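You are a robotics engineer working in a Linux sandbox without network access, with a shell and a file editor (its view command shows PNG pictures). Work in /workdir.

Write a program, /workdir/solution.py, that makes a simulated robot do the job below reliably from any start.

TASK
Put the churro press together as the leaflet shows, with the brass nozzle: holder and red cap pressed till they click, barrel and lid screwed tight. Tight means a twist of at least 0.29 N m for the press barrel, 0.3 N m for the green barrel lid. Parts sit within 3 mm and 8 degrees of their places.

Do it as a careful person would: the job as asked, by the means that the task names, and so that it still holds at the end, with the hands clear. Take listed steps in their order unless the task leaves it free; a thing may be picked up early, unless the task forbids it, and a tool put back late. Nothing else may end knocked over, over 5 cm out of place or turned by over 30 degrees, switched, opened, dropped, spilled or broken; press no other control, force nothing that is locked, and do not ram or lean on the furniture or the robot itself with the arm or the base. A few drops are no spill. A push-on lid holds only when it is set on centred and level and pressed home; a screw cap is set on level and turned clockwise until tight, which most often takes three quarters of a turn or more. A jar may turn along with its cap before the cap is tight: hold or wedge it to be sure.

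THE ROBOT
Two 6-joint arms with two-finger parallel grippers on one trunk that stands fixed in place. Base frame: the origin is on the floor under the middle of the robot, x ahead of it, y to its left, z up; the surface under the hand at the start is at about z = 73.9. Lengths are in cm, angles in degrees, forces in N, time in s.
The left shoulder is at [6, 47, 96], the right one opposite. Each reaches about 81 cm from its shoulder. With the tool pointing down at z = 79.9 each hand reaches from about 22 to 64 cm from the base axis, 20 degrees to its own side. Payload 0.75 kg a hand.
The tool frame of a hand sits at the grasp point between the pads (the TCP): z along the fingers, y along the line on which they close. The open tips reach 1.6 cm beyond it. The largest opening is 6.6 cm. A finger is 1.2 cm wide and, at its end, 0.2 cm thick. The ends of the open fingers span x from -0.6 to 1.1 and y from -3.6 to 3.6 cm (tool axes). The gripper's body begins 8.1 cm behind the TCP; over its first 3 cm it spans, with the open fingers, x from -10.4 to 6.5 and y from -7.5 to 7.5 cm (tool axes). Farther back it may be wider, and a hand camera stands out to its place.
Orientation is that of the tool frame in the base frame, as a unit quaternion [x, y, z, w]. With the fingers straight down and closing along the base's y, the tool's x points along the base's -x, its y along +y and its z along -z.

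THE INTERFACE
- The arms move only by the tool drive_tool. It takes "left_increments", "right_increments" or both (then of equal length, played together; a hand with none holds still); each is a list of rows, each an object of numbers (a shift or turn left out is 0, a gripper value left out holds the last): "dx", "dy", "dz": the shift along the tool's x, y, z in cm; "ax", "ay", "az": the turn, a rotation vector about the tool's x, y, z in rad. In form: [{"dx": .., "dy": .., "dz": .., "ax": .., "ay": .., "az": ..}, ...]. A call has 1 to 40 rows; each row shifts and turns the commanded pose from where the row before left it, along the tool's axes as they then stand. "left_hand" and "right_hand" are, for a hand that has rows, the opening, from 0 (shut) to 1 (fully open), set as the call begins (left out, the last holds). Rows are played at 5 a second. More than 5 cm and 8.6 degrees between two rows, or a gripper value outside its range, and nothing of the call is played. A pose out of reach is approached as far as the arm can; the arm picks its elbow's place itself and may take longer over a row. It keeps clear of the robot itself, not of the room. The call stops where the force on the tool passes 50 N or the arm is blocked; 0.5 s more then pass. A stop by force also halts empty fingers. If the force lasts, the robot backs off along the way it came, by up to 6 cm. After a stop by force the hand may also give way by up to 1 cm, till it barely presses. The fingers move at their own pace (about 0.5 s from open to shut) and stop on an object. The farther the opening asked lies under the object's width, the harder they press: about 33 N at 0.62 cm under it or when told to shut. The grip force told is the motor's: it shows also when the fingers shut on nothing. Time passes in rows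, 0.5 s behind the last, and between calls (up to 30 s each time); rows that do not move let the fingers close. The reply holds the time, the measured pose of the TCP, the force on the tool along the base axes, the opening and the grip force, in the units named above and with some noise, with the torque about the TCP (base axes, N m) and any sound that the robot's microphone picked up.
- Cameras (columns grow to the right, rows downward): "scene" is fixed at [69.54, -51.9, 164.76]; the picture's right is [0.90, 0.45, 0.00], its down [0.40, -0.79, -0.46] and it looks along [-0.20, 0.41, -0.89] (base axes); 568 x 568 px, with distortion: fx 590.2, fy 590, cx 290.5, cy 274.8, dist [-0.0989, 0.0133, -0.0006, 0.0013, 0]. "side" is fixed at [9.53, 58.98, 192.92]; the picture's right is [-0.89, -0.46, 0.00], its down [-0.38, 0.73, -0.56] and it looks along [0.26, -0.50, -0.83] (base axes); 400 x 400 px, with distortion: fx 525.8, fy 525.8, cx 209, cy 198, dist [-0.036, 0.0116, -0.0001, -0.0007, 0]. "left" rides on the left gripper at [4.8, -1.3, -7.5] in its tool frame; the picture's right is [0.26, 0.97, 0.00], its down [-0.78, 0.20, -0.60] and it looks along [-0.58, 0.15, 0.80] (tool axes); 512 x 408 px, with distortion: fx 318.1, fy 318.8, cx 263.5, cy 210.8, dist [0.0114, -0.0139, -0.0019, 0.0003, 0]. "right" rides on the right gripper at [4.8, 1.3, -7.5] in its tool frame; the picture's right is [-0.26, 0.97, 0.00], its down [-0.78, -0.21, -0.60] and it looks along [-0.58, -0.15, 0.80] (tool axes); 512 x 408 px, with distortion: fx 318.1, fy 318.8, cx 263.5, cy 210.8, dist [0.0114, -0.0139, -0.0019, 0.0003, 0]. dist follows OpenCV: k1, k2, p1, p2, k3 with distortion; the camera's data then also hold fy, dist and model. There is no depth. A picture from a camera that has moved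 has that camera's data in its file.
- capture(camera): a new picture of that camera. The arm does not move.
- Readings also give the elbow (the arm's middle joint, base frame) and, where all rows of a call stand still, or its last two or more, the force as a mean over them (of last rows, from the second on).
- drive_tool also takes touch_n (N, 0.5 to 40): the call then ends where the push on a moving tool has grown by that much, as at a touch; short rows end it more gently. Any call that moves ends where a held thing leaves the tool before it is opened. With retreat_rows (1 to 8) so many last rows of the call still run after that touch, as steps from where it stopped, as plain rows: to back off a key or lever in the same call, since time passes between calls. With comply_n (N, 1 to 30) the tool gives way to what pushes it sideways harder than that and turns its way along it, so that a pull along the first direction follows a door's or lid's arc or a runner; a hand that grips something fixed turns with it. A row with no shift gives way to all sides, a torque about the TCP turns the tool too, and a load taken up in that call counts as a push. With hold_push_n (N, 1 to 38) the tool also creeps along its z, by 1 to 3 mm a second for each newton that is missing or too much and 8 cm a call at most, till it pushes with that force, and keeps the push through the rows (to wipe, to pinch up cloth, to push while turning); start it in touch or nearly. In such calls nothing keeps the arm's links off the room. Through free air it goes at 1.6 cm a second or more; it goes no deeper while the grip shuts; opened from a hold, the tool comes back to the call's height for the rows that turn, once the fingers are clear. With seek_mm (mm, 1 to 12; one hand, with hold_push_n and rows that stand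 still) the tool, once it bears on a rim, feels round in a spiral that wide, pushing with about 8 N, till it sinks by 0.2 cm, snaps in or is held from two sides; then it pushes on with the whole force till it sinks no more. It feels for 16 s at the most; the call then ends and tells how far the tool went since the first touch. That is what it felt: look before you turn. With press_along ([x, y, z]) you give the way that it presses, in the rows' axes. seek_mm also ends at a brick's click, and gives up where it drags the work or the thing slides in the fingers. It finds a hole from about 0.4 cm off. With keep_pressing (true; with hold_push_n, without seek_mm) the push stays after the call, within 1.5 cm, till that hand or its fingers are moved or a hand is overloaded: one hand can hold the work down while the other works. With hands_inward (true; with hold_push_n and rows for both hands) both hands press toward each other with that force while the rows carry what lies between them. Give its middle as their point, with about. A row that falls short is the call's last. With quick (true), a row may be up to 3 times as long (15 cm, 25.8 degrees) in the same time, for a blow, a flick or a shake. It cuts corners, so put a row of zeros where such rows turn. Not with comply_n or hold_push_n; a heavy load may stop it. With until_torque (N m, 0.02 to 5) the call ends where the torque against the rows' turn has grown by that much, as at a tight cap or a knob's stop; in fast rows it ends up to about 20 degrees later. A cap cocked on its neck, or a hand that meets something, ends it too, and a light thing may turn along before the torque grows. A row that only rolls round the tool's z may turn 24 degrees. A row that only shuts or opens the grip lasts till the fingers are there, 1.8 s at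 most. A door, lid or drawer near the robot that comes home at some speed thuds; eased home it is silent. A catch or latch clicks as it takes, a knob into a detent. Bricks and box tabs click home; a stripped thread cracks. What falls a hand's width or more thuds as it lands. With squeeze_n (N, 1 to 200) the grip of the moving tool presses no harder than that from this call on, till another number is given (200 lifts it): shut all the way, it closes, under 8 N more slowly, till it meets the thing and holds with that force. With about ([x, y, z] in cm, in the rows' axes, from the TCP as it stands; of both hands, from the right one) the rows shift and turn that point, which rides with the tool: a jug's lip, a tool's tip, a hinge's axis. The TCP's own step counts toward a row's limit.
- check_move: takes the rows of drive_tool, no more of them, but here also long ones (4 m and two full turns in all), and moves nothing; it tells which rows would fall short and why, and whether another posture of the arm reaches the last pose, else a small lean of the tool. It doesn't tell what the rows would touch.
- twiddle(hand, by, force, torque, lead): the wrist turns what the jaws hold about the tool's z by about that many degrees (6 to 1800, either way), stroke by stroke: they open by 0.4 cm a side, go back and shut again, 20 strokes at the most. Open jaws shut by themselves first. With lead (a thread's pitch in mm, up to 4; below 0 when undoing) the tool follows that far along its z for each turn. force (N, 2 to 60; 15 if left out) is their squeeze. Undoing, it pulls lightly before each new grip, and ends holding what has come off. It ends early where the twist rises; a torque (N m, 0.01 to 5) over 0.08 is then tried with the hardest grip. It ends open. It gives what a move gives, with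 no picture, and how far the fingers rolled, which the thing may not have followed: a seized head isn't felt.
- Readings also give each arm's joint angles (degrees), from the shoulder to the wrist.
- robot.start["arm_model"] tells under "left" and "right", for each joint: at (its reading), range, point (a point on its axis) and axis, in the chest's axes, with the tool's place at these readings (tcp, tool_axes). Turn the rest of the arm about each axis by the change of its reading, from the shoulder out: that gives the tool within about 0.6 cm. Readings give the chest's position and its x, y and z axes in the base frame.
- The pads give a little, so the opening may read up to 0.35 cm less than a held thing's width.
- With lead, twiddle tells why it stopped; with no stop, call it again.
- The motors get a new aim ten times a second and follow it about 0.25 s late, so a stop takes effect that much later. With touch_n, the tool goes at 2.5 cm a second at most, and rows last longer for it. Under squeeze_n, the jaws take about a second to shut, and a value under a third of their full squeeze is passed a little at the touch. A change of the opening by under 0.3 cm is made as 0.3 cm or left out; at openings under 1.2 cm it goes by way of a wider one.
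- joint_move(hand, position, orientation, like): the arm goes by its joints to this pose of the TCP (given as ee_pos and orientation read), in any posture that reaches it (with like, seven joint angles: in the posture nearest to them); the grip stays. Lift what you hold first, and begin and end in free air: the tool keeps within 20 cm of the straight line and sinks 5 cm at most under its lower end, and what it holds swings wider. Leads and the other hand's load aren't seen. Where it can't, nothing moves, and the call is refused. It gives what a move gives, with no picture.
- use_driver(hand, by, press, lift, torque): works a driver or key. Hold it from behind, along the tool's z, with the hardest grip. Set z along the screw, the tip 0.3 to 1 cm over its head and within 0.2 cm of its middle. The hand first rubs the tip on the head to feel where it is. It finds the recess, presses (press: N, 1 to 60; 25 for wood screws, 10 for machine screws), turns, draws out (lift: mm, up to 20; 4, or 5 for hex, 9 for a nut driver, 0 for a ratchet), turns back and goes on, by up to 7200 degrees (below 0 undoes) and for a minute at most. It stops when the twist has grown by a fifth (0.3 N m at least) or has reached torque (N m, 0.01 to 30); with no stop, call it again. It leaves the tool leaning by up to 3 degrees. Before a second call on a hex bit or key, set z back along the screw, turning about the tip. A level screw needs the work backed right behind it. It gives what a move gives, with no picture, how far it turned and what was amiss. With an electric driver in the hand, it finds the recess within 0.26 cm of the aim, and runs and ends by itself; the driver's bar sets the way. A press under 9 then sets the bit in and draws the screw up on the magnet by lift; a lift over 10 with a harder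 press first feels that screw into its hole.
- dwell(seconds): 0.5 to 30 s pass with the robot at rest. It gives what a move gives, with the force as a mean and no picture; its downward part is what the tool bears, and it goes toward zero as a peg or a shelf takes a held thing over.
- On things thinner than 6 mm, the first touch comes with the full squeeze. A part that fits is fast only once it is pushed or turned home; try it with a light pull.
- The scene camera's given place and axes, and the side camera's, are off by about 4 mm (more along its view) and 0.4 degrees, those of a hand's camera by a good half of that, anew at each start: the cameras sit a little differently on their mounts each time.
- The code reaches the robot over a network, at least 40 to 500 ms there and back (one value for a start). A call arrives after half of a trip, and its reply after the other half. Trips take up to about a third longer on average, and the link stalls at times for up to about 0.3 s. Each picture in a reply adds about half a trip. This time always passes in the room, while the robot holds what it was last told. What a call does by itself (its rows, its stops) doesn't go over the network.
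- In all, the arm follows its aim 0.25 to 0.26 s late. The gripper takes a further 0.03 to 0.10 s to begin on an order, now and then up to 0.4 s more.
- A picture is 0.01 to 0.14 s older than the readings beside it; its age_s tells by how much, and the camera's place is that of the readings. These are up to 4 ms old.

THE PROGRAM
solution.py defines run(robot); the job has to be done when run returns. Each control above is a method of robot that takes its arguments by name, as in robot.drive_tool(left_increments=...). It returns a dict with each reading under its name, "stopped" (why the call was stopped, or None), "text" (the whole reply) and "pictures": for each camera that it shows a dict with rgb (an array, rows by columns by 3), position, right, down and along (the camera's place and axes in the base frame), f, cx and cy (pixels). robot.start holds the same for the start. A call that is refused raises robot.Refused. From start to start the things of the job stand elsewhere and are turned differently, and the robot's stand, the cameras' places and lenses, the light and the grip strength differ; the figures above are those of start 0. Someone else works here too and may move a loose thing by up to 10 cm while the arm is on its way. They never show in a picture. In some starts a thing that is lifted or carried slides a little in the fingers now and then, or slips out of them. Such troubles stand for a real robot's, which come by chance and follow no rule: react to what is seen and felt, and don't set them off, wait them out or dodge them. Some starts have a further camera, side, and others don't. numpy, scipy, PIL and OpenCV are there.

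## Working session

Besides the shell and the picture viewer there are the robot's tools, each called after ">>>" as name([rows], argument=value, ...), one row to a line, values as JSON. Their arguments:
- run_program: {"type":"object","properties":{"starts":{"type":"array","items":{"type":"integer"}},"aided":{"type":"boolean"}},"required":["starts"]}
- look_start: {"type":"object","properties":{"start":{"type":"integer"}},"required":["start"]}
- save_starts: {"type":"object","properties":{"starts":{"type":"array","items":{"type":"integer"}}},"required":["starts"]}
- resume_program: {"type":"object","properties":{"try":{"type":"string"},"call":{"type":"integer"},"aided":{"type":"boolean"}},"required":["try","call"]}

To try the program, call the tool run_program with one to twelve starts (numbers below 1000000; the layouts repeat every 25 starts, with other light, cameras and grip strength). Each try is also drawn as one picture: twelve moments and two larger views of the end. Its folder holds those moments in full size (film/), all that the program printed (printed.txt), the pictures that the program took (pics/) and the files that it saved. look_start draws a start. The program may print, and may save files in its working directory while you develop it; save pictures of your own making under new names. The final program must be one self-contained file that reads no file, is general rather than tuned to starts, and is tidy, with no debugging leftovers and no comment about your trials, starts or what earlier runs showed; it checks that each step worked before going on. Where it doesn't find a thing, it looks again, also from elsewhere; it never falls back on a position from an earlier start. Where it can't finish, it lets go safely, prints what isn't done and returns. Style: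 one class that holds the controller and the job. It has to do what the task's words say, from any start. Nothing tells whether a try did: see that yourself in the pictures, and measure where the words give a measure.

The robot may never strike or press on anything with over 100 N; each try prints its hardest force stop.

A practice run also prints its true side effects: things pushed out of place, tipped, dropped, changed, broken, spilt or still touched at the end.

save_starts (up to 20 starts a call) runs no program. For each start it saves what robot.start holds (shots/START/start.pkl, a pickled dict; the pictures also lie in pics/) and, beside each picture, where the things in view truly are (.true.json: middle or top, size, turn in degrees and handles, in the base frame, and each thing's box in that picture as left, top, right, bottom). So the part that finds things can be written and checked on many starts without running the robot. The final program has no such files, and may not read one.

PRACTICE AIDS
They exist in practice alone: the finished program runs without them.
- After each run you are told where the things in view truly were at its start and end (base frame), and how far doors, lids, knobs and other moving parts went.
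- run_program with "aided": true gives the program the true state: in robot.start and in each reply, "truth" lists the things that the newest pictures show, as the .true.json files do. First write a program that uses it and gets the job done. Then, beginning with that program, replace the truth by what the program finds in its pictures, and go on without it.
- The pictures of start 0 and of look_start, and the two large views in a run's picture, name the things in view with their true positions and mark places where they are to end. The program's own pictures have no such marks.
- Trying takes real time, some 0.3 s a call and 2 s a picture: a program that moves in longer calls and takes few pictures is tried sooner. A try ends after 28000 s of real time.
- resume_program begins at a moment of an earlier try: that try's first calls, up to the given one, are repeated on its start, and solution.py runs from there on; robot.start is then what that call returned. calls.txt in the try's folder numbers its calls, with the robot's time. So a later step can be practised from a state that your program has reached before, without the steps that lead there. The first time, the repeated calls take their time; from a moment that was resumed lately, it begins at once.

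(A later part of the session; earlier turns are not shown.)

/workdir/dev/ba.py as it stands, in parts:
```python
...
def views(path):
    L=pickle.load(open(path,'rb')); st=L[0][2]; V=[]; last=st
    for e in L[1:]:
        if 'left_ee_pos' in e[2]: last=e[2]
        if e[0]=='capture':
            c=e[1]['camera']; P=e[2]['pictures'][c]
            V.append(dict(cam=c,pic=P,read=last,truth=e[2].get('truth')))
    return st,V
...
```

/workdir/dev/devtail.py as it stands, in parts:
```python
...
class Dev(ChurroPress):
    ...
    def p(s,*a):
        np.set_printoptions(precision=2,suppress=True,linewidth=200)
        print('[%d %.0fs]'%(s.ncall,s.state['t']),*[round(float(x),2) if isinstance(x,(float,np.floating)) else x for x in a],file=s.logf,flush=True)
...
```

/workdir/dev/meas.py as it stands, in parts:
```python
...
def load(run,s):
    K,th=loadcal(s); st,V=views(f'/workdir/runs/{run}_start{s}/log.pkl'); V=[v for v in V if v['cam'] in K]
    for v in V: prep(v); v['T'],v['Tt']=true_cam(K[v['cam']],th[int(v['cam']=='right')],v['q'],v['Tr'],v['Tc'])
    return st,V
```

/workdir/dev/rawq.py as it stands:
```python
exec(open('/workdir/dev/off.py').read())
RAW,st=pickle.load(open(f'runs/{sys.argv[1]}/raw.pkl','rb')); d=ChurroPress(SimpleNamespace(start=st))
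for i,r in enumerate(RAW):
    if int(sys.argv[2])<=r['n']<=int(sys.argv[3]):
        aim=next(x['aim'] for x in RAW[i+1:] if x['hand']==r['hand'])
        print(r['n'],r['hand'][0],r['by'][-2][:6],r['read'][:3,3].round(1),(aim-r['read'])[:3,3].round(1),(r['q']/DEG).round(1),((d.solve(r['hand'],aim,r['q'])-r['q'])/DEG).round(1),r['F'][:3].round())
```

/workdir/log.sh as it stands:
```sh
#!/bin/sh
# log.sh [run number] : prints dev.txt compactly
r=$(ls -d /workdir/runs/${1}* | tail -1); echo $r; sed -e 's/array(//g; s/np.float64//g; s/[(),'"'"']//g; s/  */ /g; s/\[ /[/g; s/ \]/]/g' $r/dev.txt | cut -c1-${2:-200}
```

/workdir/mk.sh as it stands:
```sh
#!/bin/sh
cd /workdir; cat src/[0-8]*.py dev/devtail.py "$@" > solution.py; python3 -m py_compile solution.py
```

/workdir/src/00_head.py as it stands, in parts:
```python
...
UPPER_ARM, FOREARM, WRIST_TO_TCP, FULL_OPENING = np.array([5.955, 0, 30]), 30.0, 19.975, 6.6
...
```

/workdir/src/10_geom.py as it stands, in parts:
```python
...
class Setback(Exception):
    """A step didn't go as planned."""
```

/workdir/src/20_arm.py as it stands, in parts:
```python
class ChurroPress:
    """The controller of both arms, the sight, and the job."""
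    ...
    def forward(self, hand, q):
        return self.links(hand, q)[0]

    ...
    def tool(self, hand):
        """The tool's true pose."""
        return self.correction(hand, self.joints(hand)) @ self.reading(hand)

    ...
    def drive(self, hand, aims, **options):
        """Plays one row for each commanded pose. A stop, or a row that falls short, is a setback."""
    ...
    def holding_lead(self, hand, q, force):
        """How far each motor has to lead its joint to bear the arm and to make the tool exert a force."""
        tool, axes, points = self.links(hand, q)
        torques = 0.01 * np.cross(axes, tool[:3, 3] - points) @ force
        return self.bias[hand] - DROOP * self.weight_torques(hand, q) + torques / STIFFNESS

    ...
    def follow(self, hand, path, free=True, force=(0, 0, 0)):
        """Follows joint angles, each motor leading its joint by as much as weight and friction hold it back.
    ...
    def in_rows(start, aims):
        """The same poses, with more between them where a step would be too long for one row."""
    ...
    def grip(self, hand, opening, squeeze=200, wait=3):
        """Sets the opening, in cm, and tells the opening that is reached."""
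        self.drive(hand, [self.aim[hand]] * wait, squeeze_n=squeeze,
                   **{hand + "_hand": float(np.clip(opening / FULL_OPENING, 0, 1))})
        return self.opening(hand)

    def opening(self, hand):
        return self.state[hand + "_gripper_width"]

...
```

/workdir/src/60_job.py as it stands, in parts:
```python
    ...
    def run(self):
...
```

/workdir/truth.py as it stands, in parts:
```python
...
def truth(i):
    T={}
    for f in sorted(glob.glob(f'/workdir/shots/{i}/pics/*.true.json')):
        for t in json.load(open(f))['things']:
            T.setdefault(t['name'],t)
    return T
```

>>> run_program(starts=[101,105,106,102,104], aided=true)

```text
start 101: the program ran to its end; ended at 2043 s after 1030 calls; force stops 0; side effects: none; picture: runs/056_start101/film.png
truly, at the start (base frame, cm): green press stand middle [49.7, 19.0, 78.1], turned -78.0 degrees; drip pan middle [49.1, 49.1, 75.8], turned -85.0 degrees; brass star nozzle middle [54.0, 31.9, 76.8], turned 97.0 degrees; red seal ring middle [41.0, 43.3, 74.8], turned -85.0 degrees; plunger middle [59.6, -7.8, 81.2], turned -127.0 degrees; wooden palm disc middle [56.2, -16.9, 75.2], turned -36.0 degrees; nozzle holder middle [43.6, 3.1, 76.1], turned 6.0 degrees; press barrel middle [56.1, 2.7, 80.1], turned -86.0 degrees; green barrel lid middle [48.0, -7.3, 75.4], turned -25.0 degrees; red end cap middle [44.2, -14.5, 75.2], turned -109.0 degrees; plunger tray middle [51.4, -7.2, 74.4], turned -86.0 degrees; plain steel nozzle middle [45.5, 35.4, 76.9], turned -85.0 degrees; nozzle tray middle [48.0, 42.2, 76.1], turned -85.0 degrees; churro press leaflet middle [75.9, 24.7, 87.0], turned -89.0 degrees
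truly, at the end (base frame, cm): green press stand middle [30.3, -2.8, 78.1], turned -86.0 degrees; drip pan middle [26.5, -2.9, 76.8], turned -87.0 degrees; brass star nozzle middle [29.3, -2.9, 82.5], turned 53.0 degrees; red seal ring middle [29.3, -2.9, 84.4], turned -72.0 degrees; plunger middle [29.4, -2.9, 91.7], turned -94.0 degrees; wooden palm disc middle [29.5, -2.9, 96.8], turned -4.0 degrees; nozzle holder middle [29.3, -2.9, 82.3], turned -87.0 degrees; press barrel middle [29.3, -2.9, 88.5], turned 139.0 degrees; green barrel lid middle [29.4, -2.9, 94.1], turned -12.0 degrees; red end cap middle [29.5, -2.9, 98.5], turned -90.0 degrees; plain steel nozzle middle [45.5, 35.4, 76.9], turned -85.0 degrees; nozzle tray middle [48.0, 42.2, 76.1], turned -85.0 degrees
Setback with the disc: the fingers shut to 0.00 cm on the disc.

start 105: the program ran to its end; ended at 2343 s after 1262 calls; force stops 0; side effects: none; picture: runs/056_start105/film.png
truly, at the start (base frame, cm): green press stand middle [55.0, -1.7, 78.7], turned -87.0 degrees; drip pan middle [50.9, 30.0, 76.4], turned -91.0 degrees; brass star nozzle middle [40.5, 13.1, 77.3], turned -24.0 degrees; red seal ring middle [42.4, 25.0, 75.4], turned -91.0 degrees; plunger middle [61.5, -24.4, 81.8], turned -84.0 degrees; wooden palm disc middle [64.0, -32.5, 75.8], turned 164.0 degrees; nozzle holder middle [50.5, -18.4, 76.7], turned 34.0 degrees; press barrel middle [60.6, -15.5, 80.7], turned -84.0 degrees; green barrel lid middle [53.5, -37.0, 76.0], turned 88.0 degrees; red end cap middle [42.6, -25.5, 75.2], turned -167.0 degrees; plain steel nozzle middle [46.1, 16.7, 77.5], turned -91.0 degrees; nozzle tray middle [49.2, 23.2, 76.7], turned -91.0 degrees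; plunger tray middle [56.1, -25.5, 75.0], turned -84.0 degrees
truly, at the end (base frame, cm): green press stand middle [30.8, -2.3, 78.7], turned -90.0 degrees; drip pan middle [26.9, -2.2, 77.4], turned -91.0 degrees; brass star nozzle middle [29.8, -2.2, 83.2], turned -72.0 degrees; red seal ring middle [29.8, -2.3, 85.0], turned -84.0 degrees; plunger middle [29.7, -2.3, 92.3], turned -95.0 degrees; wooden palm disc middle [29.7, -2.3, 97.4], turned -155.0 degrees; nozzle holder middle [29.8, -2.3, 82.9], turned 89.0 degrees; press barrel middle [29.7, -2.3, 89.1], turned 179.0 degrees; green barrel lid middle [29.7, -2.3, 94.7], turned 172.0 degrees; red end cap middle [29.7, -2.3, 99.1], turned -138.0 degrees; plain steel nozzle middle [46.1, 16.7, 77.5], turned -91.0 degrees; nozzle tray middle [49.2, 23.2, 76.7], turned -91.0 degrees; plunger tray middle [56.1, -25.5, 75.0], turned -84.0 degrees; small teal t-shirt middle [57.7, 50.3, 78.2], its own corners (two of the hem, then the upper outer ends) [[51.1, 49.5, 74.9], [55.7, 50.3, 74.9], [61.9, 41.8, 75.6], [52.4, 54.8, 74.9]], the middle of its top edge [67.0, 49.1, 74.9], 18% lying open; white washing tub middle [57.6, 49.6, 76.9], turned -84.0 degrees
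truly, parts that move: front door latch bolt slides from 0 (shut) to 13 (open) mm: -0 at the start, -0 to -0 on the way, -0 at the end
Setback with the seal: the fingers shut to 0.00 cm on the seal.
Setback with the plunger: the plunger doesn't go in.

start 106: the program ran to its end; ended at 1470 s after 946 calls; force stops 0; side effects: none; picture: runs/056_start106/film.png
truly, at the start (base frame, cm): green press stand middle [52.4, -1.2, 79.2], turned -95.0 degrees; drip pan middle [52.4, 30.1, 76.8], turned -87.0 degrees; brass star nozzle middle [58.1, 22.0, 77.8], turned -45.0 degrees; red seal ring middle [44.2, 24.5, 75.9], turned -87.0 degrees; plunger middle [57.9, -26.1, 82.3], turned -87.0 degrees; wooden palm disc middle [56.3, -35.6, 76.2], turned 76.0 degrees; nozzle holder middle [48.2, -17.6, 77.1], turned -10.0 degrees; press barrel middle [57.4, -17.1, 81.2], turned -87.0 degrees; green barrel lid middle [46.9, -26.7, 76.5], turned -87.0 degrees; red end cap middle [39.8, -36.2, 75.6], turned -123.0 degrees; plain steel nozzle middle [48.4, 16.5, 78.0], turned -87.0 degrees; nozzle tray middle [51.1, 23.2, 77.1], turned -87.0 degrees; plunger tray middle [52.4, -26.9, 75.4], turned -87.0 degrees
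truly, at the end (base frame, cm): green press stand middle [29.8, -1.5, 79.2], turned -88.0 degrees; drip pan middle [26.0, -1.6, 77.8], turned -89.0 degrees; brass star nozzle middle [28.8, -1.6, 83.6], turned -73.0 degrees; red seal ring middle [28.8, -1.5, 85.5], turned -91.0 degrees; plunger middle [28.8, -1.6, 92.8], turned -41.0 degrees; wooden palm disc middle [28.7, -1.6, 97.8], turned 123.0 degrees; nozzle holder middle [28.8, -1.6, 83.3], turned 91.0 degrees; press barrel middle [28.8, -1.6, 89.5], turned 179.0 degrees; green barrel lid middle [28.8, -1.6, 95.1], turned -61.0 degrees; red end cap middle [28.8, -1.6, 99.5], turned -66.0 degrees; plain steel nozzle middle [48.4, 16.5, 78.0], turned -87.0 degrees; plunger tray middle [52.4, -26.9, 75.4], turned -87.0 degrees; nozzle tray middle [51.1, 23.2, 77.1], turned -87.0 degrees; small teal t-shirt middle [57.7, 48.8, 78.6], its own corners (two of the hem, then the upper outer ends) [[51.1, 48.2, 75.3], [55.7, 48.8, 75.3], [61.5, 40.1, 76.1], [52.6, 53.5, 75.3]], the middle of its top edge [66.9, 47.1, 75.4], 18% lying open; white washing tub middle [57.6, 48.0, 77.3], turned -87.0 degrees

start 102: the program ran to its end; ended at 1514 s after 935 calls; force stops 0; side effects: none; picture: runs/056_start102/film.png
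truly, at the start (base frame, cm): green press stand middle [41.2, 2.3, 77.6], turned -82.0 degrees; drip pan middle [53.5, 35.3, 75.3], turned -88.0 degrees; brass star nozzle middle [60.3, 18.0, 76.3], turned 53.0 degrees; red seal ring middle [45.2, 29.9, 74.3], turned -88.0 degrees; plunger middle [61.3, -18.6, 80.7], turned 125.0 degrees; wooden palm disc middle [59.8, -29.6, 74.7], turned -88.0 degrees; nozzle holder middle [48.1, -11.7, 75.6], turned -88.0 degrees; press barrel middle [59.1, -11.3, 79.6], turned -88.0 degrees; green barrel lid middle [47.2, -23.7, 74.9], turned -110.0 degrees; red end cap middle [40.6, -33.8, 74.1], turned -155.0 degrees; plunger tray middle [53.9, -21.0, 73.9], turned -88.0 degrees; plain steel nozzle middle [49.3, 21.8, 76.4], turned -88.0 degrees; nozzle tray middle [52.0, 28.4, 75.6], turned -88.0 degrees
truly, at the end (base frame, cm): green press stand middle [31.4, -3.2, 77.6], turned -91.0 degrees; drip pan middle [27.6, -3.2, 76.3], turned -91.0 degrees; brass star nozzle middle [30.4, -3.2, 82.0], turned -7.0 degrees; red seal ring middle [30.4, -3.3, 83.9], turned -61.0 degrees; plunger middle [30.4, -3.2, 91.2], turned 157.0 degrees; wooden palm disc middle [30.4, -3.2, 96.3], turned -47.0 degrees; nozzle holder middle [30.4, -3.1, 81.8], turned -92.0 degrees; press barrel middle [30.4, -3.1, 88.0], turned 178.0 degrees; green barrel lid middle [30.4, -3.2, 93.6], turned -86.0 degrees; red end cap middle [30.4, -3.2, 98.0], turned -110.0 degrees; plain steel nozzle middle [49.3, 21.8, 76.4], turned -88.0 degrees; nozzle tray middle [52.0, 28.4, 75.6], turned -88.0 degrees; plunger tray middle [54.0, -21.1, 73.9], turned -88.0 degrees
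truly, parts that move: front door latch bolt slides from 0 (shut) to 13 (open) mm: -0 at the start, -0 to -0 on the way, -0 at the end; front door knob turns from 0 (shut) to 55 (open) degrees: -0 at the start, -0 to -0 on the way, -0 at the end

start 104: the program ran to its end; ended at 1670 s after 959 calls; force stops 0; side effects: none; picture: runs/056_start104/film.png
truly, at the start (base frame, cm): green press stand middle [47.6, 0.3, 77.7], turned -95.0 degrees; drip pan middle [53.9, 31.6, 75.4], turned -94.0 degrees; brass star nozzle middle [52.5, 24.0, 76.3], turned 173.0 degrees; red seal ring middle [45.1, 27.1, 74.4], turned -94.0 degrees; plunger middle [56.1, -25.9, 80.8], turned 32.0 degrees; wooden palm disc middle [47.9, -31.5, 74.8], turned 179.0 degrees; nozzle holder middle [43.1, -12.6, 75.7], turned -131.0 degrees; press barrel middle [54.4, -15.4, 79.7], turned -94.0 degrees; green barrel lid middle [44.8, -23.0, 75.0], turned -35.0 degrees; red end cap middle [42.0, -34.7, 74.8], turned 75.0 degrees; plunger tray middle [48.2, -24.4, 74.0], turned -94.0 degrees; plain steel nozzle middle [48.3, 18.7, 76.5], turned -94.0 degrees; nozzle tray middle [51.8, 24.9, 75.7], turned -94.0 degrees; red napkin middle [55.0, -53.4, 75.9], its own corners [[47.1, -46.5, 73.5], [47.1, -57.0, 73.5], [54.2, -63.0, 71.2], [66.5, -46.7, 73.5]], 29% lying open
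truly, at the end (base frame, cm): green press stand middle [31.1, -2.1, 77.7], turned -89.0 degrees; drip pan middle [27.2, -2.2, 76.4], turned -90.0 degrees; brass star nozzle middle [30.1, -2.1, 82.1], turned 153.0 degrees; plunger middle [30.1, -2.2, 91.3], turned 63.0 degrees; wooden palm disc middle [30.1, -2.2, 96.4], turned -147.0 degrees; nozzle holder middle [30.1, -2.2, 81.9], turned -90.0 degrees; press barrel middle [30.1, -2.2, 88.1], turned 171.0 degrees; green barrel lid middle [30.0, -2.2, 93.7], turned -11.0 degrees; red end cap middle [30.1, -2.2, 98.1], turned 125.0 degrees; plain steel nozzle middle [48.3, 18.7, 76.5], turned -94.0 degrees; plunger tray middle [48.2, -24.4, 74.0], turned -94.0 degrees; nozzle tray middle [51.8, 24.9, 75.7], turned -94.0 degrees; red napkin middle [55.0, -53.4, 75.9], its own corners [[47.1, -46.5, 73.5], [47.1, -57.0, 73.5], [54.2, -63.0, 71.2], [66.5, -46.7, 73.5]], 29% lying open
truly, parts that move: front door knob turns from 0 (shut) to 55 (open) degrees: -0 at the start, -0 to -0 on the way, -0 at the end; front door latch bolt slides from 0 (shut) to 13 (open) mm: -0 at the start, -0 to -0 on the way, -0 at the end
Setback with the pan: the stand isn't where it should be.
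```

```bash
cd /workdir && ./log.sh 056_start101 200 | grep -B14 -A3 SETBACK | cut -c1-200; ./log.sh 056_start101 200 | grep -E "find disc|TAKE disc|sight disc"
```

```text
[839 1618s] stroke 0.11 27 [0.07 0.1 0.24 0.21 0.28 0.32 0.33 0.26 0.32 0.47 0.58 0.71] [-0.01 0.04 0.05] true [0.2 0.06 19.3] 74.0 1 -86.0
[843 1624s] sight stand 0.63 0.31 0.37 [-0. -0.02 0.] off [0.45 -0.21 0.04] tilt 0 0
[843 1624s] standturn 3.2 3.4 4.0
[849 1636s] lean lid 0.4 0.39 1.36
[849 1636s] inspect lid 3 0.4 0.41 [0.13 -0.03 0.18] [0.98 -0.29] true [0.1 0.06 19.3] 74.0 1
[849 1636s] sight plunger 0.42 0.25 0.48 [0.07 0.13 -0.] off [0.66 -0.03 0.05] tilt 0 1
[849 1636s] CHECKPOINT disc
[851 1644s] place disc 0.48 74
[851 1644s] place right_tray 0.88 62
[851 1644s] place cap 0.0 0
[853 1647s] place stand 0.65 451
[854 1647s] sight disc 0.48 0.37 0.79 [-0.1 0.03 0.02] off [0.58 -0.1 0.08] tilt 0 0
[854 1647s] sight right_tray 0.8 0.33 0.59 [-0.24 0.04 0.] off [0.73 -0.09 -0.21] tilt 0 0
[854 1647s] TAKE disc right 20.0 6.6 1.38
[862 1663s] SETBACK the fingers shut to 0.00 cm on the disc
[862 1663s] CHECKPOINT 
[908 1778s] find stand [0.53 0.58] off [0.55 -0.16 0.05] tilt 0 0
[908 1778s] find left_tray [0.57 0.72] off [0.61 -0.22 -0.09] tilt 1 0
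[44 112s] find disc [0.74 0.61] off [0.68 -0.13 0.06] tilt 0 0
[854 1647s] sight disc 0.48 0.37 0.79 [-0.1 0.03 0.02] off [0.58 -0.1 0.08] tilt 0 0
[854 1647s] TAKE disc right 20.0 6.6 1.38
[908 1778s] find disc [0.78 0.6] off [0.63 -0.08 0.12] tilt 0 0
[927 1847s] sight disc 0.4 0.32 0.8 [-0.01 0.07 -0.1] off [0.62 -0.01 0.02] tilt 0 0
[927 1847s] TAKE disc right 10.0 6.6 1.26
```

```bash
cd /workdir && ./log.sh 056_start105 200 | grep -v " place " | grep -B5 -A1 "SETBACK the fingers" | cut -c1-200; ./log.sh 056_start105 200 | grep -E "find seal|TAKE seal|sight seal"; ./log.sh 056_start105 200 | grep -v " place " | grep -B32 -A3 "SETBACK the plunger" | cut -c1-200; ./log.sh 056_start104 200 | grep -B5 -A3 SETBACK
```

```text
[292 577s] inspect nozzle 3 0.58 0.62 [0.09 0.07 -0.08] [-1.22 -0.91] true [0. 0. 6.5] 21.0 0
[292 577s] CHECKPOINT seal
[297 590s] sight seal 0.84 0.61 0.77 [-0.13 -0.09 0.09] off [0.02 -0.48 -0.04] tilt 0 0
[297 590s] sight left_tray 0.7 0.26 0.31 [0.35 -0.06 0.14] off [0.15 -0.58 -0.01] tilt 1 0
[297 590s] TAKE seal left 10.0 2.25 1.55
[303 606s] SETBACK the fingers shut to 0.00 cm on the seal
[303 606s] CHECKPOINT 
[44 107s] find seal [0.68 0.72] off [0.15 -0.4 -0.13] tilt 0 0
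[297 590s] sight seal 0.84 0.61 0.77 [-0.13 -0.09 0.09] off [0.02 -0.48 -0.04] tilt 0 0
[297 590s] TAKE seal left 10.0 2.25 1.55
[349 716s] find seal [0.78 0.76] off [0.07 -0.52 -0.02] tilt 0 0
[367 791s] sight seal 0.85 0.62 0.77 [0. 0.03 -0.08] off [0.07 -0.49 -0.1] tilt 0 0
[367 791s] TAKE seal left 10.0 2.25 1.87
[651 1272s] sight plunger 0.59 0.32 0.57 [-0.01 0.07 -0.03] off [-0.25 -0.67 -0.02] tilt 0 0
[651 1272s] sight right_tray 0.88 0.39 0.63 [-0.05 -0.04 0.06] off [-0.27 -0.62 -0.17] tilt 0 0
[651 1272s] TAKE plunger right 20.0 3.0 1.23
[663 1292s] width 1.04 32.3 [0. 0.07 -0.05]
[665 1294s] load plunger 0.63 0.62 [-0.05 0.02 0.] [0.36 -0.24 0.] off [-0.22 -0.59 -0.05] tilt 0 1
[668 1302s] load plunger 0.56 0.56 [-0.06 -0.04 -0.01] [0.02 0.2 -0.] off [-0.21 -0.39 0.04] tilt 0 1
[668 1302s] lineup 0.0 0 [0. 0.]
[682 1321s] lower 9.29 believed [0.16 0.46 20.52] [-0.74 -1.59] [1.2 0.7 12.5] true [-0.2 0. 20.4] 49.0 4
[684 1323s] load plunger 0.48 0.68 [0.79 0.07 0.09] [-0.76 5.79 -0.03] off [0.08 -0.01 -0.42] tilt 6 6
[684 1323s] lineup 0.78 31 [-0.05 -0.04]
[693 1335s] lower 8.99 believed [0.01 0.3 20.23] [-0.6 -1.04] [-1.6 -1.4 11.6] true [-0.4 -0.3 20.5] 48.0 1
[695 1337s] load plunger 0.65 0.7 [0.45 -0.03 -0.15] [0.19 2.64 0.] off [0.1 -0.06 -0.45] tilt 3 3
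[695 1337s] lineup 0.8 19 [0.02 -0.08]
[707 1351s] lower 8.93 believed [0.23 0.42 20.17] [-0.82 -1.56] [-0.5 0.1 10.7] true [-0.3 -0.3 20.5] 49.0 2
[709 1353s] load plunger 0.65 0.67 [0.43 -0.04 -0.17] [0.22 2.75 0.] off [0.09 0.09 -0.42] tilt 3 4
[709 1353s] lineup 0.78 17 [0.04 -0.01]
[723 1370s] lower 8.82 believed [0.45 0.81 20.08] [-1.12 -1.68] [3.6 2.3 14.4] true [-0.3 -0.1 20.4] 50.0 3
[725 1372s] load plunger 0.45 0.57 [0.26 0.06 -0.68] [-0.07 1.7 -0.01] off [0.03 -0.02 -0.01] tilt 2 5
[725 1372s] lineup 0.0 0 [0. 0.]
[738 1389s] lower 9.31 believed [-0.11 0.42 20.55] [-0.75 -1.41] [-1.6 -1.7 14.5] true [-0.6 -0.2 20.5] 51.0 3
[740 1391s] load plunger 0.67 0.67 [0.19 0.03 -0.05] [-0.09 0.63 -0.] off [0.14 -0.03 -0.08] tilt 1 6
[740 1391s] lineup 0.68 9 [0.02 -0.]
[753 1406s] lower 9.2 believed [0.34 0.57 20.45] [-0.98 -1.69] [2.1 4.5 12.1] true [-0.1 -0.2 20.4] 51.0 5
[755 1408s] load plunger 0.55 0.7 [0.13 -0.19 -0.07] [0.95 0.99 0.] off [0.11 0.08 -0.08] tilt 1 7
[755 1408s] lineup 0.0 0 [0. 0.]
[764 1420s] lower 9.18 believed [0.12 0.93 20.43] [-0.86 -1.86] [0.3 -0.8 9.3] true [-0.5 0.1 20.4] 51.0 7
[766 1422s] load plunger 0.51 0.61 [-0.02 0.01 -0.04] [-0.11 0.48 0.] off [0.28 0.25 -0.07] tilt 1 9
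[766 1422s] lineup 0.0 0 [0. 0.]
[779 1438s] lower 9.28 believed [0.07 0.33 20.52] [-0.74 -1.39] [3.1 3.7 13.4] true [-0.6 -0.5 20.5] 51.0 8
[781 1440s] load plunger 0.5 0.59 [-0.26 0.12 0.07] [-0.15 -0.97 0.] off [0.29 0.47 0.01] tilt 1 10
[781 1440s] lineup 0.0 0 [0. 0.]
[794 1456s] lower 9.32 believed [0.45 0.72 20.56] [-0.86 -1.52] [1.7 1.1 12.8] true [-0.2 -0.4 20.5] 51.0 10
[795 1458s] SETBACK the plunger doesnt go in
[795 1458s] CHECKPOINT 
[799 1463s] load plunger 0.53 0.65 [-0.13 -0.14 0.1] [0.61 -1.41 0.] off [0.38 0.54 -0.07] tilt 2 12
[801 1500s] load plunger 0.5 0.56 [-0.19 0.07 0.04] [-0.31 -0.54 0.] off [0.92 -0.64 -0.04] tilt 1 13
[69 160s] drag 31 [37.17 -2.77 81.94] -0.14 -90.0 0 e 10.59 0.93 lag 3.55 [14. -6. -4.] 3.2 1.28
[70 161s] drag 34 [36.34 -2.77 81.92] -0.19 -89.0 0 e 10.5 0.83 lag 3.61 [15. -7. -5.] 3.07 1.28
[71 162s] drag 36 [35.41 -2.71 81.91] -0.15 -89.0 0 e 10.72 0.93 lag 3.62 [12. -6. -3.] 3.05 1.28
[77 169s] sight stand 0.63 0.34 0.56 [-0.51 0.01 0.03] off [-0.17 -0.01 0.05] tilt 0 0
[83 181s] sight stand 0.43 0.35 0.69 [0.03 0.04 -0.04] off [-8.05 -3.67 0.02] tilt 0 0
[83 181s] SETBACK the stand isnt where it should be
[83 181s] CHECKPOINT 
[124 274s] find stand [0.72 0.63] off [-0.22 -0.06 0.04] tilt 0 0
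[124 274s] find left_tray [0.6 0.7] off [-0.22 -0.1 -0.07] tilt 0 0
```

```bash
cd /workdir && ./log.sh 056_start105 200 | grep -E "inspect|sight stand|lower|lineup|TAKE|load (plunger|lid|disc|cap|barrel)" | awk '{n=substr($1,2)+0; if ((n>190 && n<684) || n>795) print}' | cut -c1-190
```

```text
[193 403s] TAKE holder right 10.0 6.6 0.79
[204 424s] lineup 0.64 227 [-0.01 -0.06]
[217 439s] lower -0.11 believed [0.08 -0.01 7.66] [0.1 0.01] [0.3 -0.4 1.4] true [0.1 -0.1 7.85] 180.0 1
[228 462s] inspect holder 3 0.54 0.58 [-0.01 -0.04 0.61] [-0.63 0.02] true [0. 0. 7.45] 181.0 1
[249 499s] inspect holder 3 0.58 0.63 [-0.02 -0.03 -0.05] [-0.7 0.59] true [0. 0. 6.85] 181.0 0
[255 513s] TAKE nozzle left 0.0 5.4 0.95
[266 536s] lineup 0.6 145 [0.02 0.11]
[281 555s] lower 0.02 believed [0.1 -0.01 6.44] [-0.12 0.14] [1.1 -3.3 6.6] true [0. 0. 6.6] 21.0 3
[292 577s] inspect nozzle 3 0.58 0.62 [0.09 0.07 -0.08] [-1.22 -0.91] true [0. 0. 6.5] 21.0 0
[297 590s] TAKE seal left 10.0 2.25 1.55
[355 760s] sight stand 0.58 0.49 0.57 [-0.01 0.11 -0.13] off [-0.22 -0.35 -0.11] tilt 0 0
[362 778s] sight stand 0.58 0.52 0.58 [-0.05 -0.02 0.12] off [-0.26 -0.36 0.01] tilt 0 0
[367 791s] TAKE seal left 10.0 2.25 1.87
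[379 819s] lineup 0.66 84 [-0.05 -0.03]
[388 830s] lower 0.19 believed [0.03 -0.11 10.9] [-0.11 0.17] [0.4 -0.1 5.2] true [0.1 0. 10.9] 10.0 2
[399 858s] inspect seal 3 0.73 0.7 [0.1 -0.06 -0.1] [-0.07 -1.08] true [0. -0.1 10.3] 10.0 0
[405 869s] TAKE barrel right 20.0 6.6 1.31
[417 889s] load barrel 0.64 0.7 [-0.13 0.09 -0.15] [-0.22 -0.11 -0.] off [-0.18 -0.6 -0.01] tilt 2 2
[420 896s] load barrel 0.66 0.66 [0.01 -0. 0.03] [-0.01 -0.11 -0.] off [-0.16 -0.34 0.05] tilt 2 1
[420 896s] lineup 0.0 0 [0. 0.]
[432 910s] lower 1.61 believed [0.24 0.42 11.3] [-0.6 -1.11] [-0.9 -0.3 9.] true [0. 0. 11.3] 36.0 3
[434 912s] load barrel 0.51 0.7 [0.59 0.04 -0.37] [-0.16 4.5 -0.01] off [-0.25 -0.27 -0.03] tilt 5 4
[434 912s] lineup 0.0 0 [0. 0.]
[443 924s] lower 0.19 believed [-0.02 0.09 9.88] [-0.29 -0.6] [0.8 0.3 2.2] true [-0.1 -0.1 9.7] 36.0 1
[454 946s] inspect barrel 3 0.52 0.43 [-0.14 -0.13 0.81] [-0.72 -0.38] true [-0.1 -0.1 9.7] 36.0 1
[639 1242s] sight stand 0.52 0.22 0.36 [0. -0. 0.05] off [-0.22 -0.37 -0.05] tilt 0 0
[646 1262s] inspect barrel 3 0.53 0.42 [-0.11 0.01 0.13] [-0.84 0.13] true [-0.1 0. 9.] -83.0 0
[651 1272s] TAKE plunger right 20.0 3.0 1.23
[665 1294s] load plunger 0.63 0.62 [-0.05 0.02 0.] [0.36 -0.24 0.] off [-0.22 -0.59 -0.05] tilt 0 1
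[668 1302s] load plunger 0.56 0.56 [-0.06 -0.04 -0.01] [0.02 0.2 -0.] off [-0.21 -0.39 0.04] tilt 0 1
[668 1302s] lineup 0.0 0 [0. 0.]
[682 1321s] lower 9.29 believed [0.16 0.46 20.52] [-0.74 -1.59] [1.2 0.7 12.5] true [-0.2 0. 20.4] 49.0 4
[799 1463s] load plunger 0.53 0.65 [-0.13 -0.14 0.1] [0.61 -1.41 0.] off [0.38 0.54 -0.07] tilt 2 12
[801 1500s] load plunger 0.5 0.56 [-0.19 0.07 0.04] [-0.31 -0.54 0.] off [0.92 -0.64 -0.04] tilt 1 13
[856 1654s] sight stand 0.62 0.55 0.53 [0.01 0. 0.05] off [-0.17 -0.4 0.02] tilt 0 0
[863 1672s] sight stand 0.62 0.54 0.47 [-0.06 0.07 -0.08] off [-0.21 -0.33 -0.06] tilt 0 0
[869 1684s] TAKE plunger right 10.0 3.0 0.92
[877 1700s] load plunger 0.58 0.59 [0.09 -0.07 -0.] [0.65 0.08 -0.] off [-0.31 -0.36 0.03] tilt 1 1
[880 1706s] load plunger 0.56 0.56 [-0.08 0.04 0.01] [0.07 -0.05 -0.] off [-0.19 -0.39 -0.01] tilt 0 0
[880 1706s] lineup 0.73 54 [-0.01 0.05]
[896 1730s] lower -0.03 believed [-0.02 0.08 11.19] [0.03 -0.06] [1.7 2.1 6.8] true [0. 0. 11.2] -4.0 1
[907 1752s] inspect plunger 3 0.49 0.47 [-0.16 0.05 0.08] [-0.3 0.25] true [-0.1 0. 11.1] -4.0 0
[912 1767s] TAKE lid right 10.0 6.6 1.67
[923 1787s] load lid 0.45 0.47 [0.13 0.11 0.] [0.15 0.02 -0.] off [-0.35 -0.59 -0.03] tilt 1 1
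[926 1796s] load lid 0.46 0.49 [-0.02 -0. 0.01] [0.03 -0.15 0.] off [-0.31 -0.41 0.13] tilt 0 0
[926 1796s] lineup 0.73 113 [-0.06 0.06]
[938 1814s] lower 0.43 believed [-0.05 0.21 20.33] [-0.44 -0.86] [0.5 -2.2 11.8] true [0.1 0.2 20.2] 269.0 8
[940 1816s] load lid 0.27 0.43 [-0.03 -0.04 0.04] [-0.01 10.25 -0.] off [-0.2 -0.25 0.04] tilt 10 9
[940 1816s] lineup 0.66 106 [-0.05 0.11]
[953 1832s] lower 0.36 believed [0.08 0.31 20.26] [-0.51 -1.24] [-0.4 0.4 14.] true [0.1 0.2 20.2] 269.0 7
[955 1834s] load lid 0.32 0.47 [0.14 -0.03 0.11] [0.75 8.18 0.08] off [-0.15 -0.31 -0.01] tilt 8 9
[955 1834s] lineup 0.76 56 [-0.12 0.03]
[965 1845s] lower -0.01 believed [-0.18 0.14 19.89] [-0.04 -0.5] [0.3 2.2 9.3] true [-0.2 0. 19.9] 269.0 1
[976 1869s] inspect lid 3 0.41 0.39 [-0.22 -0.02 0.79] [-1.23 -1.01] true [-0.2 0. 19.9] 269.0 1
[1143 2130s] sight stand 0.53 0.24 0.34 [-0.01 -0.02 0.03] off [-0.18 -0.44 0.06] tilt 0 0
[1149 2141s] inspect lid 3 0.43 0.39 [-0.1 0.07 0.12] [-1.5 0.13] true [0. 0. 19.3] 261.0 0
[1154 2152s] TAKE disc right 20.0 6.6 1.38
[1172 2180s] load disc 0.45 0.48 [-0.32 0.08 -0.02] [0.06 -1.17 -0.] off [-0.13 -0.55 -0.31] tilt 2 1
[1175 2190s] load disc 0.51 0.52 [0.41 -0.05 0.03] [-0.13 0.86 -0.] off [-0.22 -0.25 0.06] tilt 0 1
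[1175 2190s] lineup 0.0 0 [0. 0.]
[1189 2208s] lower 0.01 believed [-0.22 0.12 22.41] [-0.05 -0.3] [-0.2 0.6 3.5] true [-0.2 0. 22.55] -62.0 0
[1200 2230s] inspect disc 3 0.44 0.54 [0.05 0.05 0.1] [-1.4 0.67] true [-0.1 0. 22.25] -64.0 1
[1205 2240s] TAKE cap right 0.0 3.95 0.78
[1214 2257s] load cap 0.49 0.58 [0.03 0.02 -0.] [0.04 -0.04 -0.] off [-0.22 -0.49 -0.23] tilt 0 0
[1217 2264s] load cap 0.54 0.63 [-0.12 0.03 -0.01] [-0.01 0.31 -0.] off [-0.18 -0.29 -0.14] tilt 1 1
[1217 2264s] lineup 0.0 0 [0. 0.]
[1226 2274s] lower -0.19 believed [-0.16 0.11 24.01] [-0.21 -0.45] [-0.5 -2. 0.2] true [-0.3 -0.1 24.15] -48.0 1
[1237 2297s] inspect cap 3 0.55 0.59 [-0.08 -0.06 0.39] [-0. 0.01] true [-0.2 0. 24.05] -48.0 0
[1259 2336s] inspect cap 3 0.54 0.58 [-0.05 -0.05 0.26] [-0.06 0.19] true [-0.1 0. 23.95] -48.0 0
```

```bash
cd /workdir && cat dev/vw.py; python3 dev/vw.py 056_start105 668 683 684 725 755 794
```

```text
import sys,pickle,glob,cv2,numpy as np
from types import SimpleNamespace
run=sorted(glob.glob('/workdir/runs/'+sys.argv[1]+'*'))[-1]; V=pickle.load(open(run+'/views.pkl','rb'))[0]; ims=[]
for n in sys.argv[2:]:
    v=min(V,key=lambda v:abs(v.n-int(n))); im=np.clip(255*(v.rgb[...,::-1]/255.)**.65,0,255).astype(np.uint8).copy(); cv2.putText(im,str(v.n),(5,20),0,.7,(0,255,255),2); ims.append(im)
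c=min(3,len(ims)); ims+=[0*ims[0]]*(-len(ims)%c)
cv2.imwrite('/workdir/pics/a.png',np.vstack([np.hstack(ims[i:i+c]) for i in range(0,len(ims),c)]))
```

View /workdir/pics/a.png

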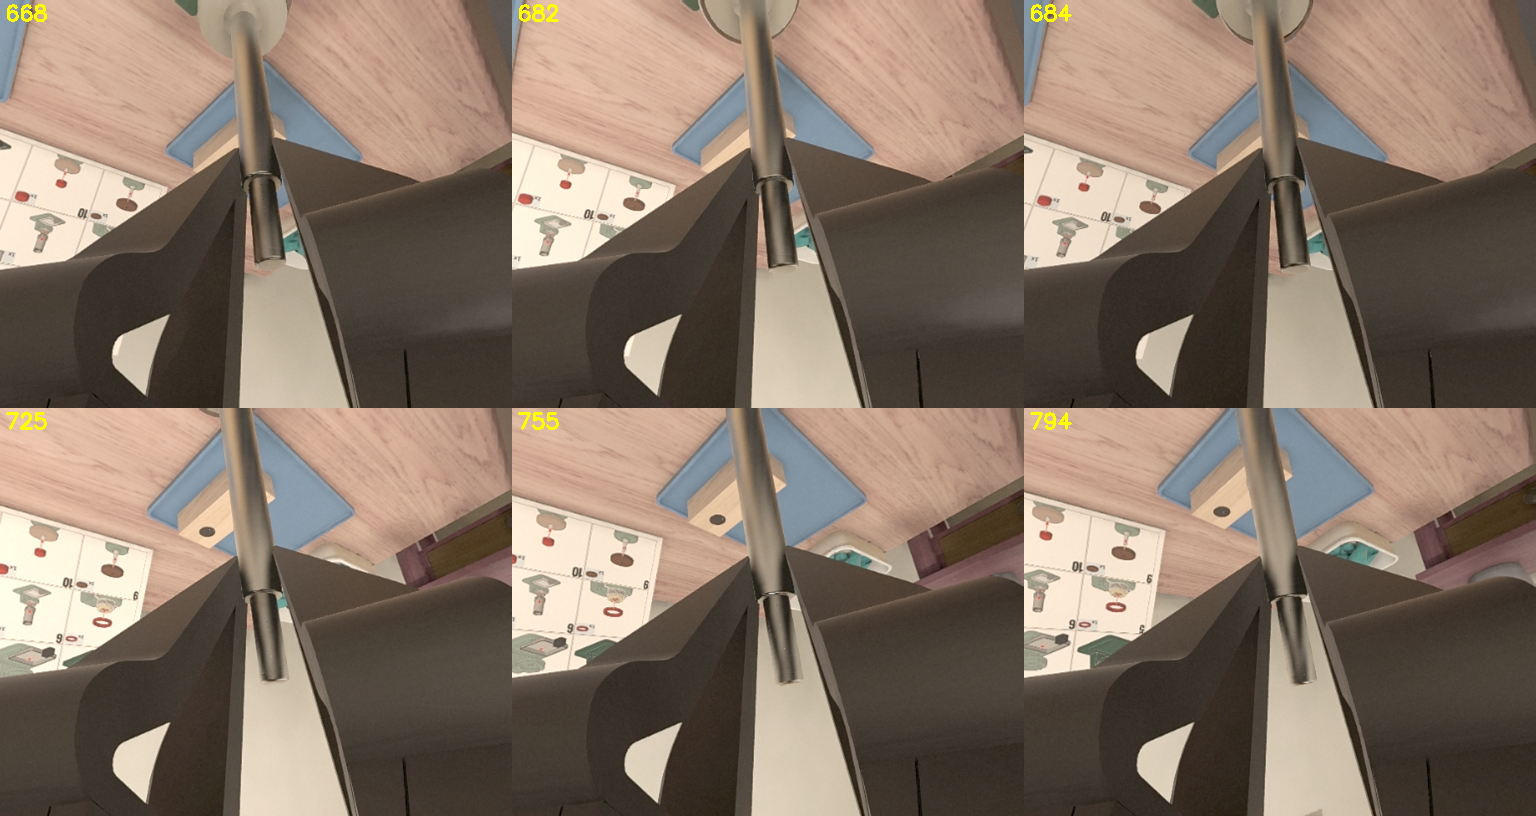

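```bash
cd /workdir && python3 dev/rawq.py 056_start101 855 864 | cut -c1-200; grep -E "^(85[5-9]|86[0-2]) " runs/056_start101/moves.txt | cut -c1-70; python3 dev/rawq.py 056_start105 298 305 | cut -c1-200;  grep -E "^(29[89]|30[0-3]) " runs/056_start105/moves.txt | cut -c1-70; ./log.sh 056_start101 | grep -E "sight stand|width" | cut -c1-120 | tail -22; python3 - <<'EOF'
import pickle,numpy as np
for r,n,name in(('056_start101',(854,866,927),'wooden palm disc'),('056_start105',(297,310,367),'red seal ring')):
    V,M=pickle.load(open(f'/workdir/runs/{r}/views.pkl','rb')); print(M['table'])
    for k in n:
        v=min(V,key=lambda v:abs(v.n-k)); print(v.n,v.truth[name]['centre'],v.truth[name]['tilt'])
EOF
```

```text
855 r reach_ [ 54.9 -19.   82.7] [ 0.1  0.4 -0. ] [ 27.1  39.2  78.6  10.6  44.5 -22.7] [ 0.3  0.2 -0.2  0.4 -0.7 -0.5] [ 2. -1.  3.]
856 r move [ 55.4 -18.4  78.5] [0.6 0.8 0.5] [ 27.6  45.1  76.1  10.9  41.8 -22.7] [ 0.3  0.4 -1.3  0.5 -0.7 -0.5] [-8. -5.  3.]
857 r move [ 55.7 -18.2  78.6] [0.5 0.8 0.5] [ 27.6  45.4  75.4  11.1  41.8 -22.7] [ 0.3  0.3 -1.2  0.3 -0.5 -0.5] [-10.  -6.   2.]
858 r move [ 56.  -18.   77.6] [0.6 0.8 0.5] [ 27.6  47.1  74.   11.2  41.7 -22.8] [ 0.5  0.3 -1.   0.2 -1.1 -0.4] [-10.  -5.   4.]
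859 r move [ 56.3 -17.6  76.5] [0.6 0.8 0.6] [ 27.8  49.2  72.3  11.2  41.4 -22.8] [ 0.4  0.  -0.9  0.1 -1.1  0.5] [-9. -5.  3.]
860 r move [ 56.3 -17.6  76.4] [0.6 0.8 0.5] [ 27.8  49.5  72.1  11.2  41.3 -22.8] [ 0.5  0.2 -1.1  0.1 -1.1  0.3] [-9. -6.  3.]
861 r move [ 56.5 -17.5  76.3] [0.5 0.8 0.5] [ 27.8  49.6  71.9  11.3  41.  -22.8] [ 0.5  0.1 -0.9  0.  -1.   0.3] [-8. -5.  3.]
862 r shut_o [ 56.5 -17.5  76.3] [0.5 0.8 0.5] [ 27.8  49.6  71.9  11.4  41.  -22.8] [ 0.5  0.1 -0.9 -0.1 -1.   0.3] [-9. -5.  3.]
863 l free_h [ 26.   36.2 103.7] [-0.   0.1  0.4] [-26.6 -23.7 117.8  -1.8  87.7  36.9] [ 0.4 -0.9  0.1 -0.2 -0.2  0.7] [ 4. -2.  1.]
864 r let_go [ 56.4 -17.5  76.3] [0.7 0.6 1.2] [ 27.8  49.6  71.9  11.5  41.  -22.8] [ 0.2 -0.7 -0.7  0.1 -0.9 -0.1] [-1. -0. -0.]
856 r [ 0.82  1.03 -3.95] -> [0.35 0.3  0.25] 1 [ 0.12  0.76 -0.15  0.
857 r [0.35 0.3  0.25] -> [0.07 0.11 0.12] 1 [ 0.15  0.78 -0.3   0.15 
858 r [ 0.3   0.32 -0.97] -> [0.03 0.12 0.03] 0 [ 0.15  0.78 -0.3   0.
859 r [ 0.33  0.44 -0.94] -> [0.03 0.08 0.13] 0 [ 0.15  0.78 -0.3   0.
860 r [ 0.1   0.15 -0.15] -> [0.07 0.14 0.04] 1 [ 0.19  0.81 -0.36  0.
861 r [0.07 0.14 0.04] -> [-0.07  0.02  0.05] 1 [ 0.22  0.76 -0.31  0.
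298 l reach_ [44.6 26.9 83.1] [ 0.1 -0.1  0.4] [-26.3  33.3  86.9  -2.8  70.9 -12. ] [ 0.  -0.6  0.2 -0.2 -0.2 -0.1] [ 3. -2.  2.]
299 l move [43.8 26.9 79.3] [-0.1 -0.4  0.4] [-26.8  36.   90.6  -3.   64.5 -12.6] [-0.4 -0.7  0.3 -0.2 -0.4 -0.3] [1. 0. 4.]
300 l move [43.6 27.  78.3] [-0.1 -0.4  0.4] [-26.8  37.   91.1  -3.1  63.  -12.3] [-0.4 -0.8  0.6 -0.2 -0.6  0.2] [ 1. -0.  4.]
301 l move [43.3 27.  77.2] [-0.  -0.4  0.4] [-26.8  37.9  92.   -3.2  61.3 -12.3] [-0.5 -0.8  0.3 -0.1 -0.5  0.1] [ 1. -0.  3.]
302 l move [43.3 27.1 77. ] [-0.  -0.4  0.3] [-26.8  38.1  92.2  -3.2  60.9 -12.3] [-0.4 -0.7  0.3 -0.2 -0.6  0.1] [ 2. -1.  2.]
303 l shut_o [43.2 27.1 76.8] [ 0.  -0.4  0.5] [-26.8  38.1  92.6  -3.2  60.1 -12.1] [-0.4 -0.7 -0.1 -0.2  0.2 -0.1] [ 3. -1.  1.]
304 l let_go [43.2 27.1 76.8] [ 0.5 -0.4  1.1] [-26.8  38.1  92.6  -3.2  60.  -12.1] [-0.2 -1.5 -0.2 -0.  -0.  -0.1] [ 4. -2. -2.]
305 l let_go [43.2 27.1 76.8] [ 0.6 -0.5  1.1] [-26.8  38.1  92.6  -3.2  60.3 -12.1] [-0.2 -1.5 -0.2 -0.  -0.3 -0.1] [-3.  1.  0.]
299 l [-0.85  0.01 -3.65] -> [-0.02 -0.01  0.11] 1 [-0.21 -0.09 -0.06 
300 l [-0.19  0.04 -1.03] -> [-0.04 -0.    0.03] 0 [-0.21 -0.09 -0.06 
301 l [-0.23  0.04 -1.  ] -> [ 0.05 -0.04  0.05] 0 [-0.21 -0.09 -0.06 
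302 l [ 0.   -0.03 -0.24] -> [ 0.05 -0.09 -0.  ] 1 [-0.21 -0.12 -0.02 
[52 157s] width left 1.31 [49.37 18.76] [33.34 15.69] [0. 0. -1.]
[79 191s] sight stand 0.63 0.33 0.64 [-0.51 -0.11 0.15] off [0.59 0.03 0.16] tilt 0 0
[86 210s] sight stand 0.5 0.47 0.79 [-0.04 -0.09 -0.12] off [0.54 -0.08 0.04] tilt 0 0
[93 228s] sight stand 0.59 0.53 0.72 [0.07 0.04 0.04] off [0.61 -0.03 0.08] tilt 0 0
[107 252s] width 2.14 33.2 [0.02 0.01 -0.06]
[140 319s] sight stand 0.62 0.32 0.66 [-0.04 0.08 0.11] off [0.5 0. 0.14] tilt 0 0
[146 331s] width left 1.37 [32.94 15.69] [29.6 -2.5] [0. 0. -1.]
[177 369s] sight stand 0.57 0.3 0.67 [0.08 -0.26 0.05] off [0.46 -0.06 0.08] tilt 0 0
[184 388s] sight stand 0.52 0.46 0.79 [0.09 -0.09 -0.05] off [0.54 -0.13 0.04] tilt 0 0
[191 407s] sight stand 0.59 0.55 0.72 [-0.09 0.08 -0.01] off [0.46 -0.05 0.03] tilt 0 0
[230 496s] width 4.73 33.6 [-0.05 0.09 0.05]
[293 621s] width 3.47 33.1 [0.03 -0.03 0.11]
[336 712s] width 0.43 33.3 [0.04 -0.08 -0.06]
[383 797s] width 4.82 32.9 [-0.18 0.08 -0.17]
[588 1159s] sight stand 0.6 0.29 0.35 [-0.1 -0.05 0.03] off [0.46 -0.2 0.07] tilt 0 0
[609 1209s] width 1.12 33.0 [0.01 0.06 -0.01]
[656 1301s] width 5.69 33.0 [0.05 -0. -0.08]
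[843 1624s] sight stand 0.63 0.31 0.37 [-0. -0.02 0.] off [0.45 -0.21 0.04] tilt 0 0
[914 1814s] sight stand 0.59 0.52 0.62 [0.04 0.06 -0.05] off [0.59 -0.09 -0.] tilt 0 0
[921 1833s] sight stand 0.61 0.55 0.5 [-0.02 -0.02 -0.01] off [0.57 -0.1 -0.02] tilt 0 0
[934 1862s] width 5.42 32.8 [0.1 0.02 0.04]
[976 1943s] width 2.05 33.4 [0.02 -0.01 -0.]
73.83999999999943
854 [56.2, -16.9, 75.2] 0
872 [48.9, -13.0, 75.2] 0
927 [48.9, -13.0, 75.2] 0
74.27999999999935
297 [42.4, 25.0, 75.4] 0
313 [48.4, 23.6, 75.4] 0
367 [48.4, 23.6, 75.4] 0
```

```bash
cd /workdir && for a in "033_start2 519" "033_start4 724" "035_start16 471" "040_start72 595" "046_start81 260" "054_start117 585" "054_start121 460" "055_start117 574"; do set -- $a; echo $1; python3 - $1 $2 <<'EOF'
import pickle,sys,numpy as np
R,_=pickle.load(open(f'/workdir/runs/{sys.argv[1]}/raw.pkl','rb')); n=int(sys.argv[2])
T={}
for l in open(f'/workdir/runs/{sys.argv[1]}/calls.txt'):
    w=l.split()
    if w and w[0].rstrip(':.').isdigit(): T[int(w[0].rstrip(':.'))]=l.strip()[:0]+' '.join(w[1:4])
print('  ',' | '.join(f"{r['n']} {r['load']} {r['read'][:3,3].round(0)} {T.get(r['n'],'')}" for r in R if n-5<=r['n']<=n))
EOF
done; head -3 runs/054_start117/calls.txt | cut -c1-150
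```

```text
033_start2
   514 None [ 47. -24.  76.] 850.0 s drive_tool | 515 None [ 48. -24.  76.] 850.8 s drive_tool | 516 None [ 47. -24.  76.] 852.8 s drive_tool | 517 lid [ 47. -24.  78.] 854.4 s drive_tool | 519 lid [ 48. -24.  78.] 855.8 s drive_tool
033_start4
   719 None [ 48. -31.  76.] 1120.2 s drive_tool | 720 None [ 48. -31.  76.] 1121.0 s drive_tool | 721 None [ 48. -31.  76.] 1123.0 s drive_tool | 722 disc [ 48. -31.  78.] 1124.6 s drive_tool | 724 disc [ 48. -31.  79.] 1126.0 s drive_tool
035_start16
   466 None [53. 31. 76.] 835.4 s drive_tool | 467 None [53. 31. 76.] 836.4 s drive_tool | 468 None [53. 31. 76.] 838.5 s drive_tool | 469 pan [53. 31. 79.] 840.4 s drive_tool | 471 pan [44. 34. 87.] 843.7 s drive_tool
040_start72
   590 None [ 46. -16.  78.] 1012.6 s drive_tool | 591 None [ 46. -16.  78.] 1013.9 s drive_tool | 592 None [ 46. -16.  78.] 1016.0 s drive_tool | 593 lid [ 46. -16.  80.] 1017.8 s drive_tool | 595 lid [ 48. -15. 101.] 1021.9 s drive_tool
046_start81
   255 None [59. 22. 81.] 455.6 s drive_tool | 256 None [59. 22. 81.] 457.6 s drive_tool | 257 nozzle [58. 22. 85.] 459.9 s drive_tool | 259 nozzle [57. 23. 94.] 462.8 s drive_tool
054_start117
   580 None [ 56. -19.  87.] 1021.8 s drive_tool | 581 None [ 56. -19.  87.] 1024.0 s drive_tool | 582 plunger [ 56. -19.  89.] 1025.7 s drive_tool | 584 plunger [ 49. -23.  94.] 1028.7 s drive_tool
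054_start121
   455 None [ 55. -14.  79.] 940.6 s drive_tool | 456 None [ 55. -14.  79.] 942.8 s drive_tool | 457 barrel [ 55. -14.  81.] 944.6 s drive_tool | 459 barrel [ 56. -13.  91.] 948.4 s drive_tool
055_start117
   569 None [ 56. -19.  87.] 1011.3 s drive_tool | 570 None [ 56. -19.  87.] 1013.4 s drive_tool | 571 plunger [ 56. -19.  89.] 1015.1 s drive_tool | 573 plunger [ 49. -23.  95.] 1018.2 s drive_tool
1 1.5 s joint_move
2 2.4 s joint_move
3 3.7 s drive_tool
```

```bash
cd /workdir && cat > dev/x_drop.py <<'EOF'
_rng=np.random.default_rng(int(os.getcwd().split('start')[-1]))
DROPPED=set()
def _follow(s,hand,path,free=True,force=(0,0,0)):
    names=[f.name for f in traceback.extract_stack()[-5:]]
    load=s.held[hand]
    if load and 'bring' in names and 'put_in' in names and load.name not in DROPPED:
        DROPPED.add(load.name); k=min(int(_rng.integers(3,9)),len(path)-3)
        ChurroPress.follow(s,hand,path[:k],False)
        h=s.tool(hand)[2,3]-s.table
        aims=s.in_rows(s.aim[hand],[s.forward(hand,q+s.holding_lead(hand,q,0*Z)) for q in path[k:k+2]])
        s.drive(hand,aims,**{hand+'_hand':float(min(1,(s.opening(hand)+0.5)/FULL_OPENING))})
        s.grip(hand,0)
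        s.p('DROP',load.name,k,h)
        raise Setback('test drop')
    return ChurroPress.follow(s,hand,path,free,force)
Dev.follow=_follow
def experiment(d): d.run()
EOF
./mk.sh dev/x_drop.py
```

```text
(no output)
```

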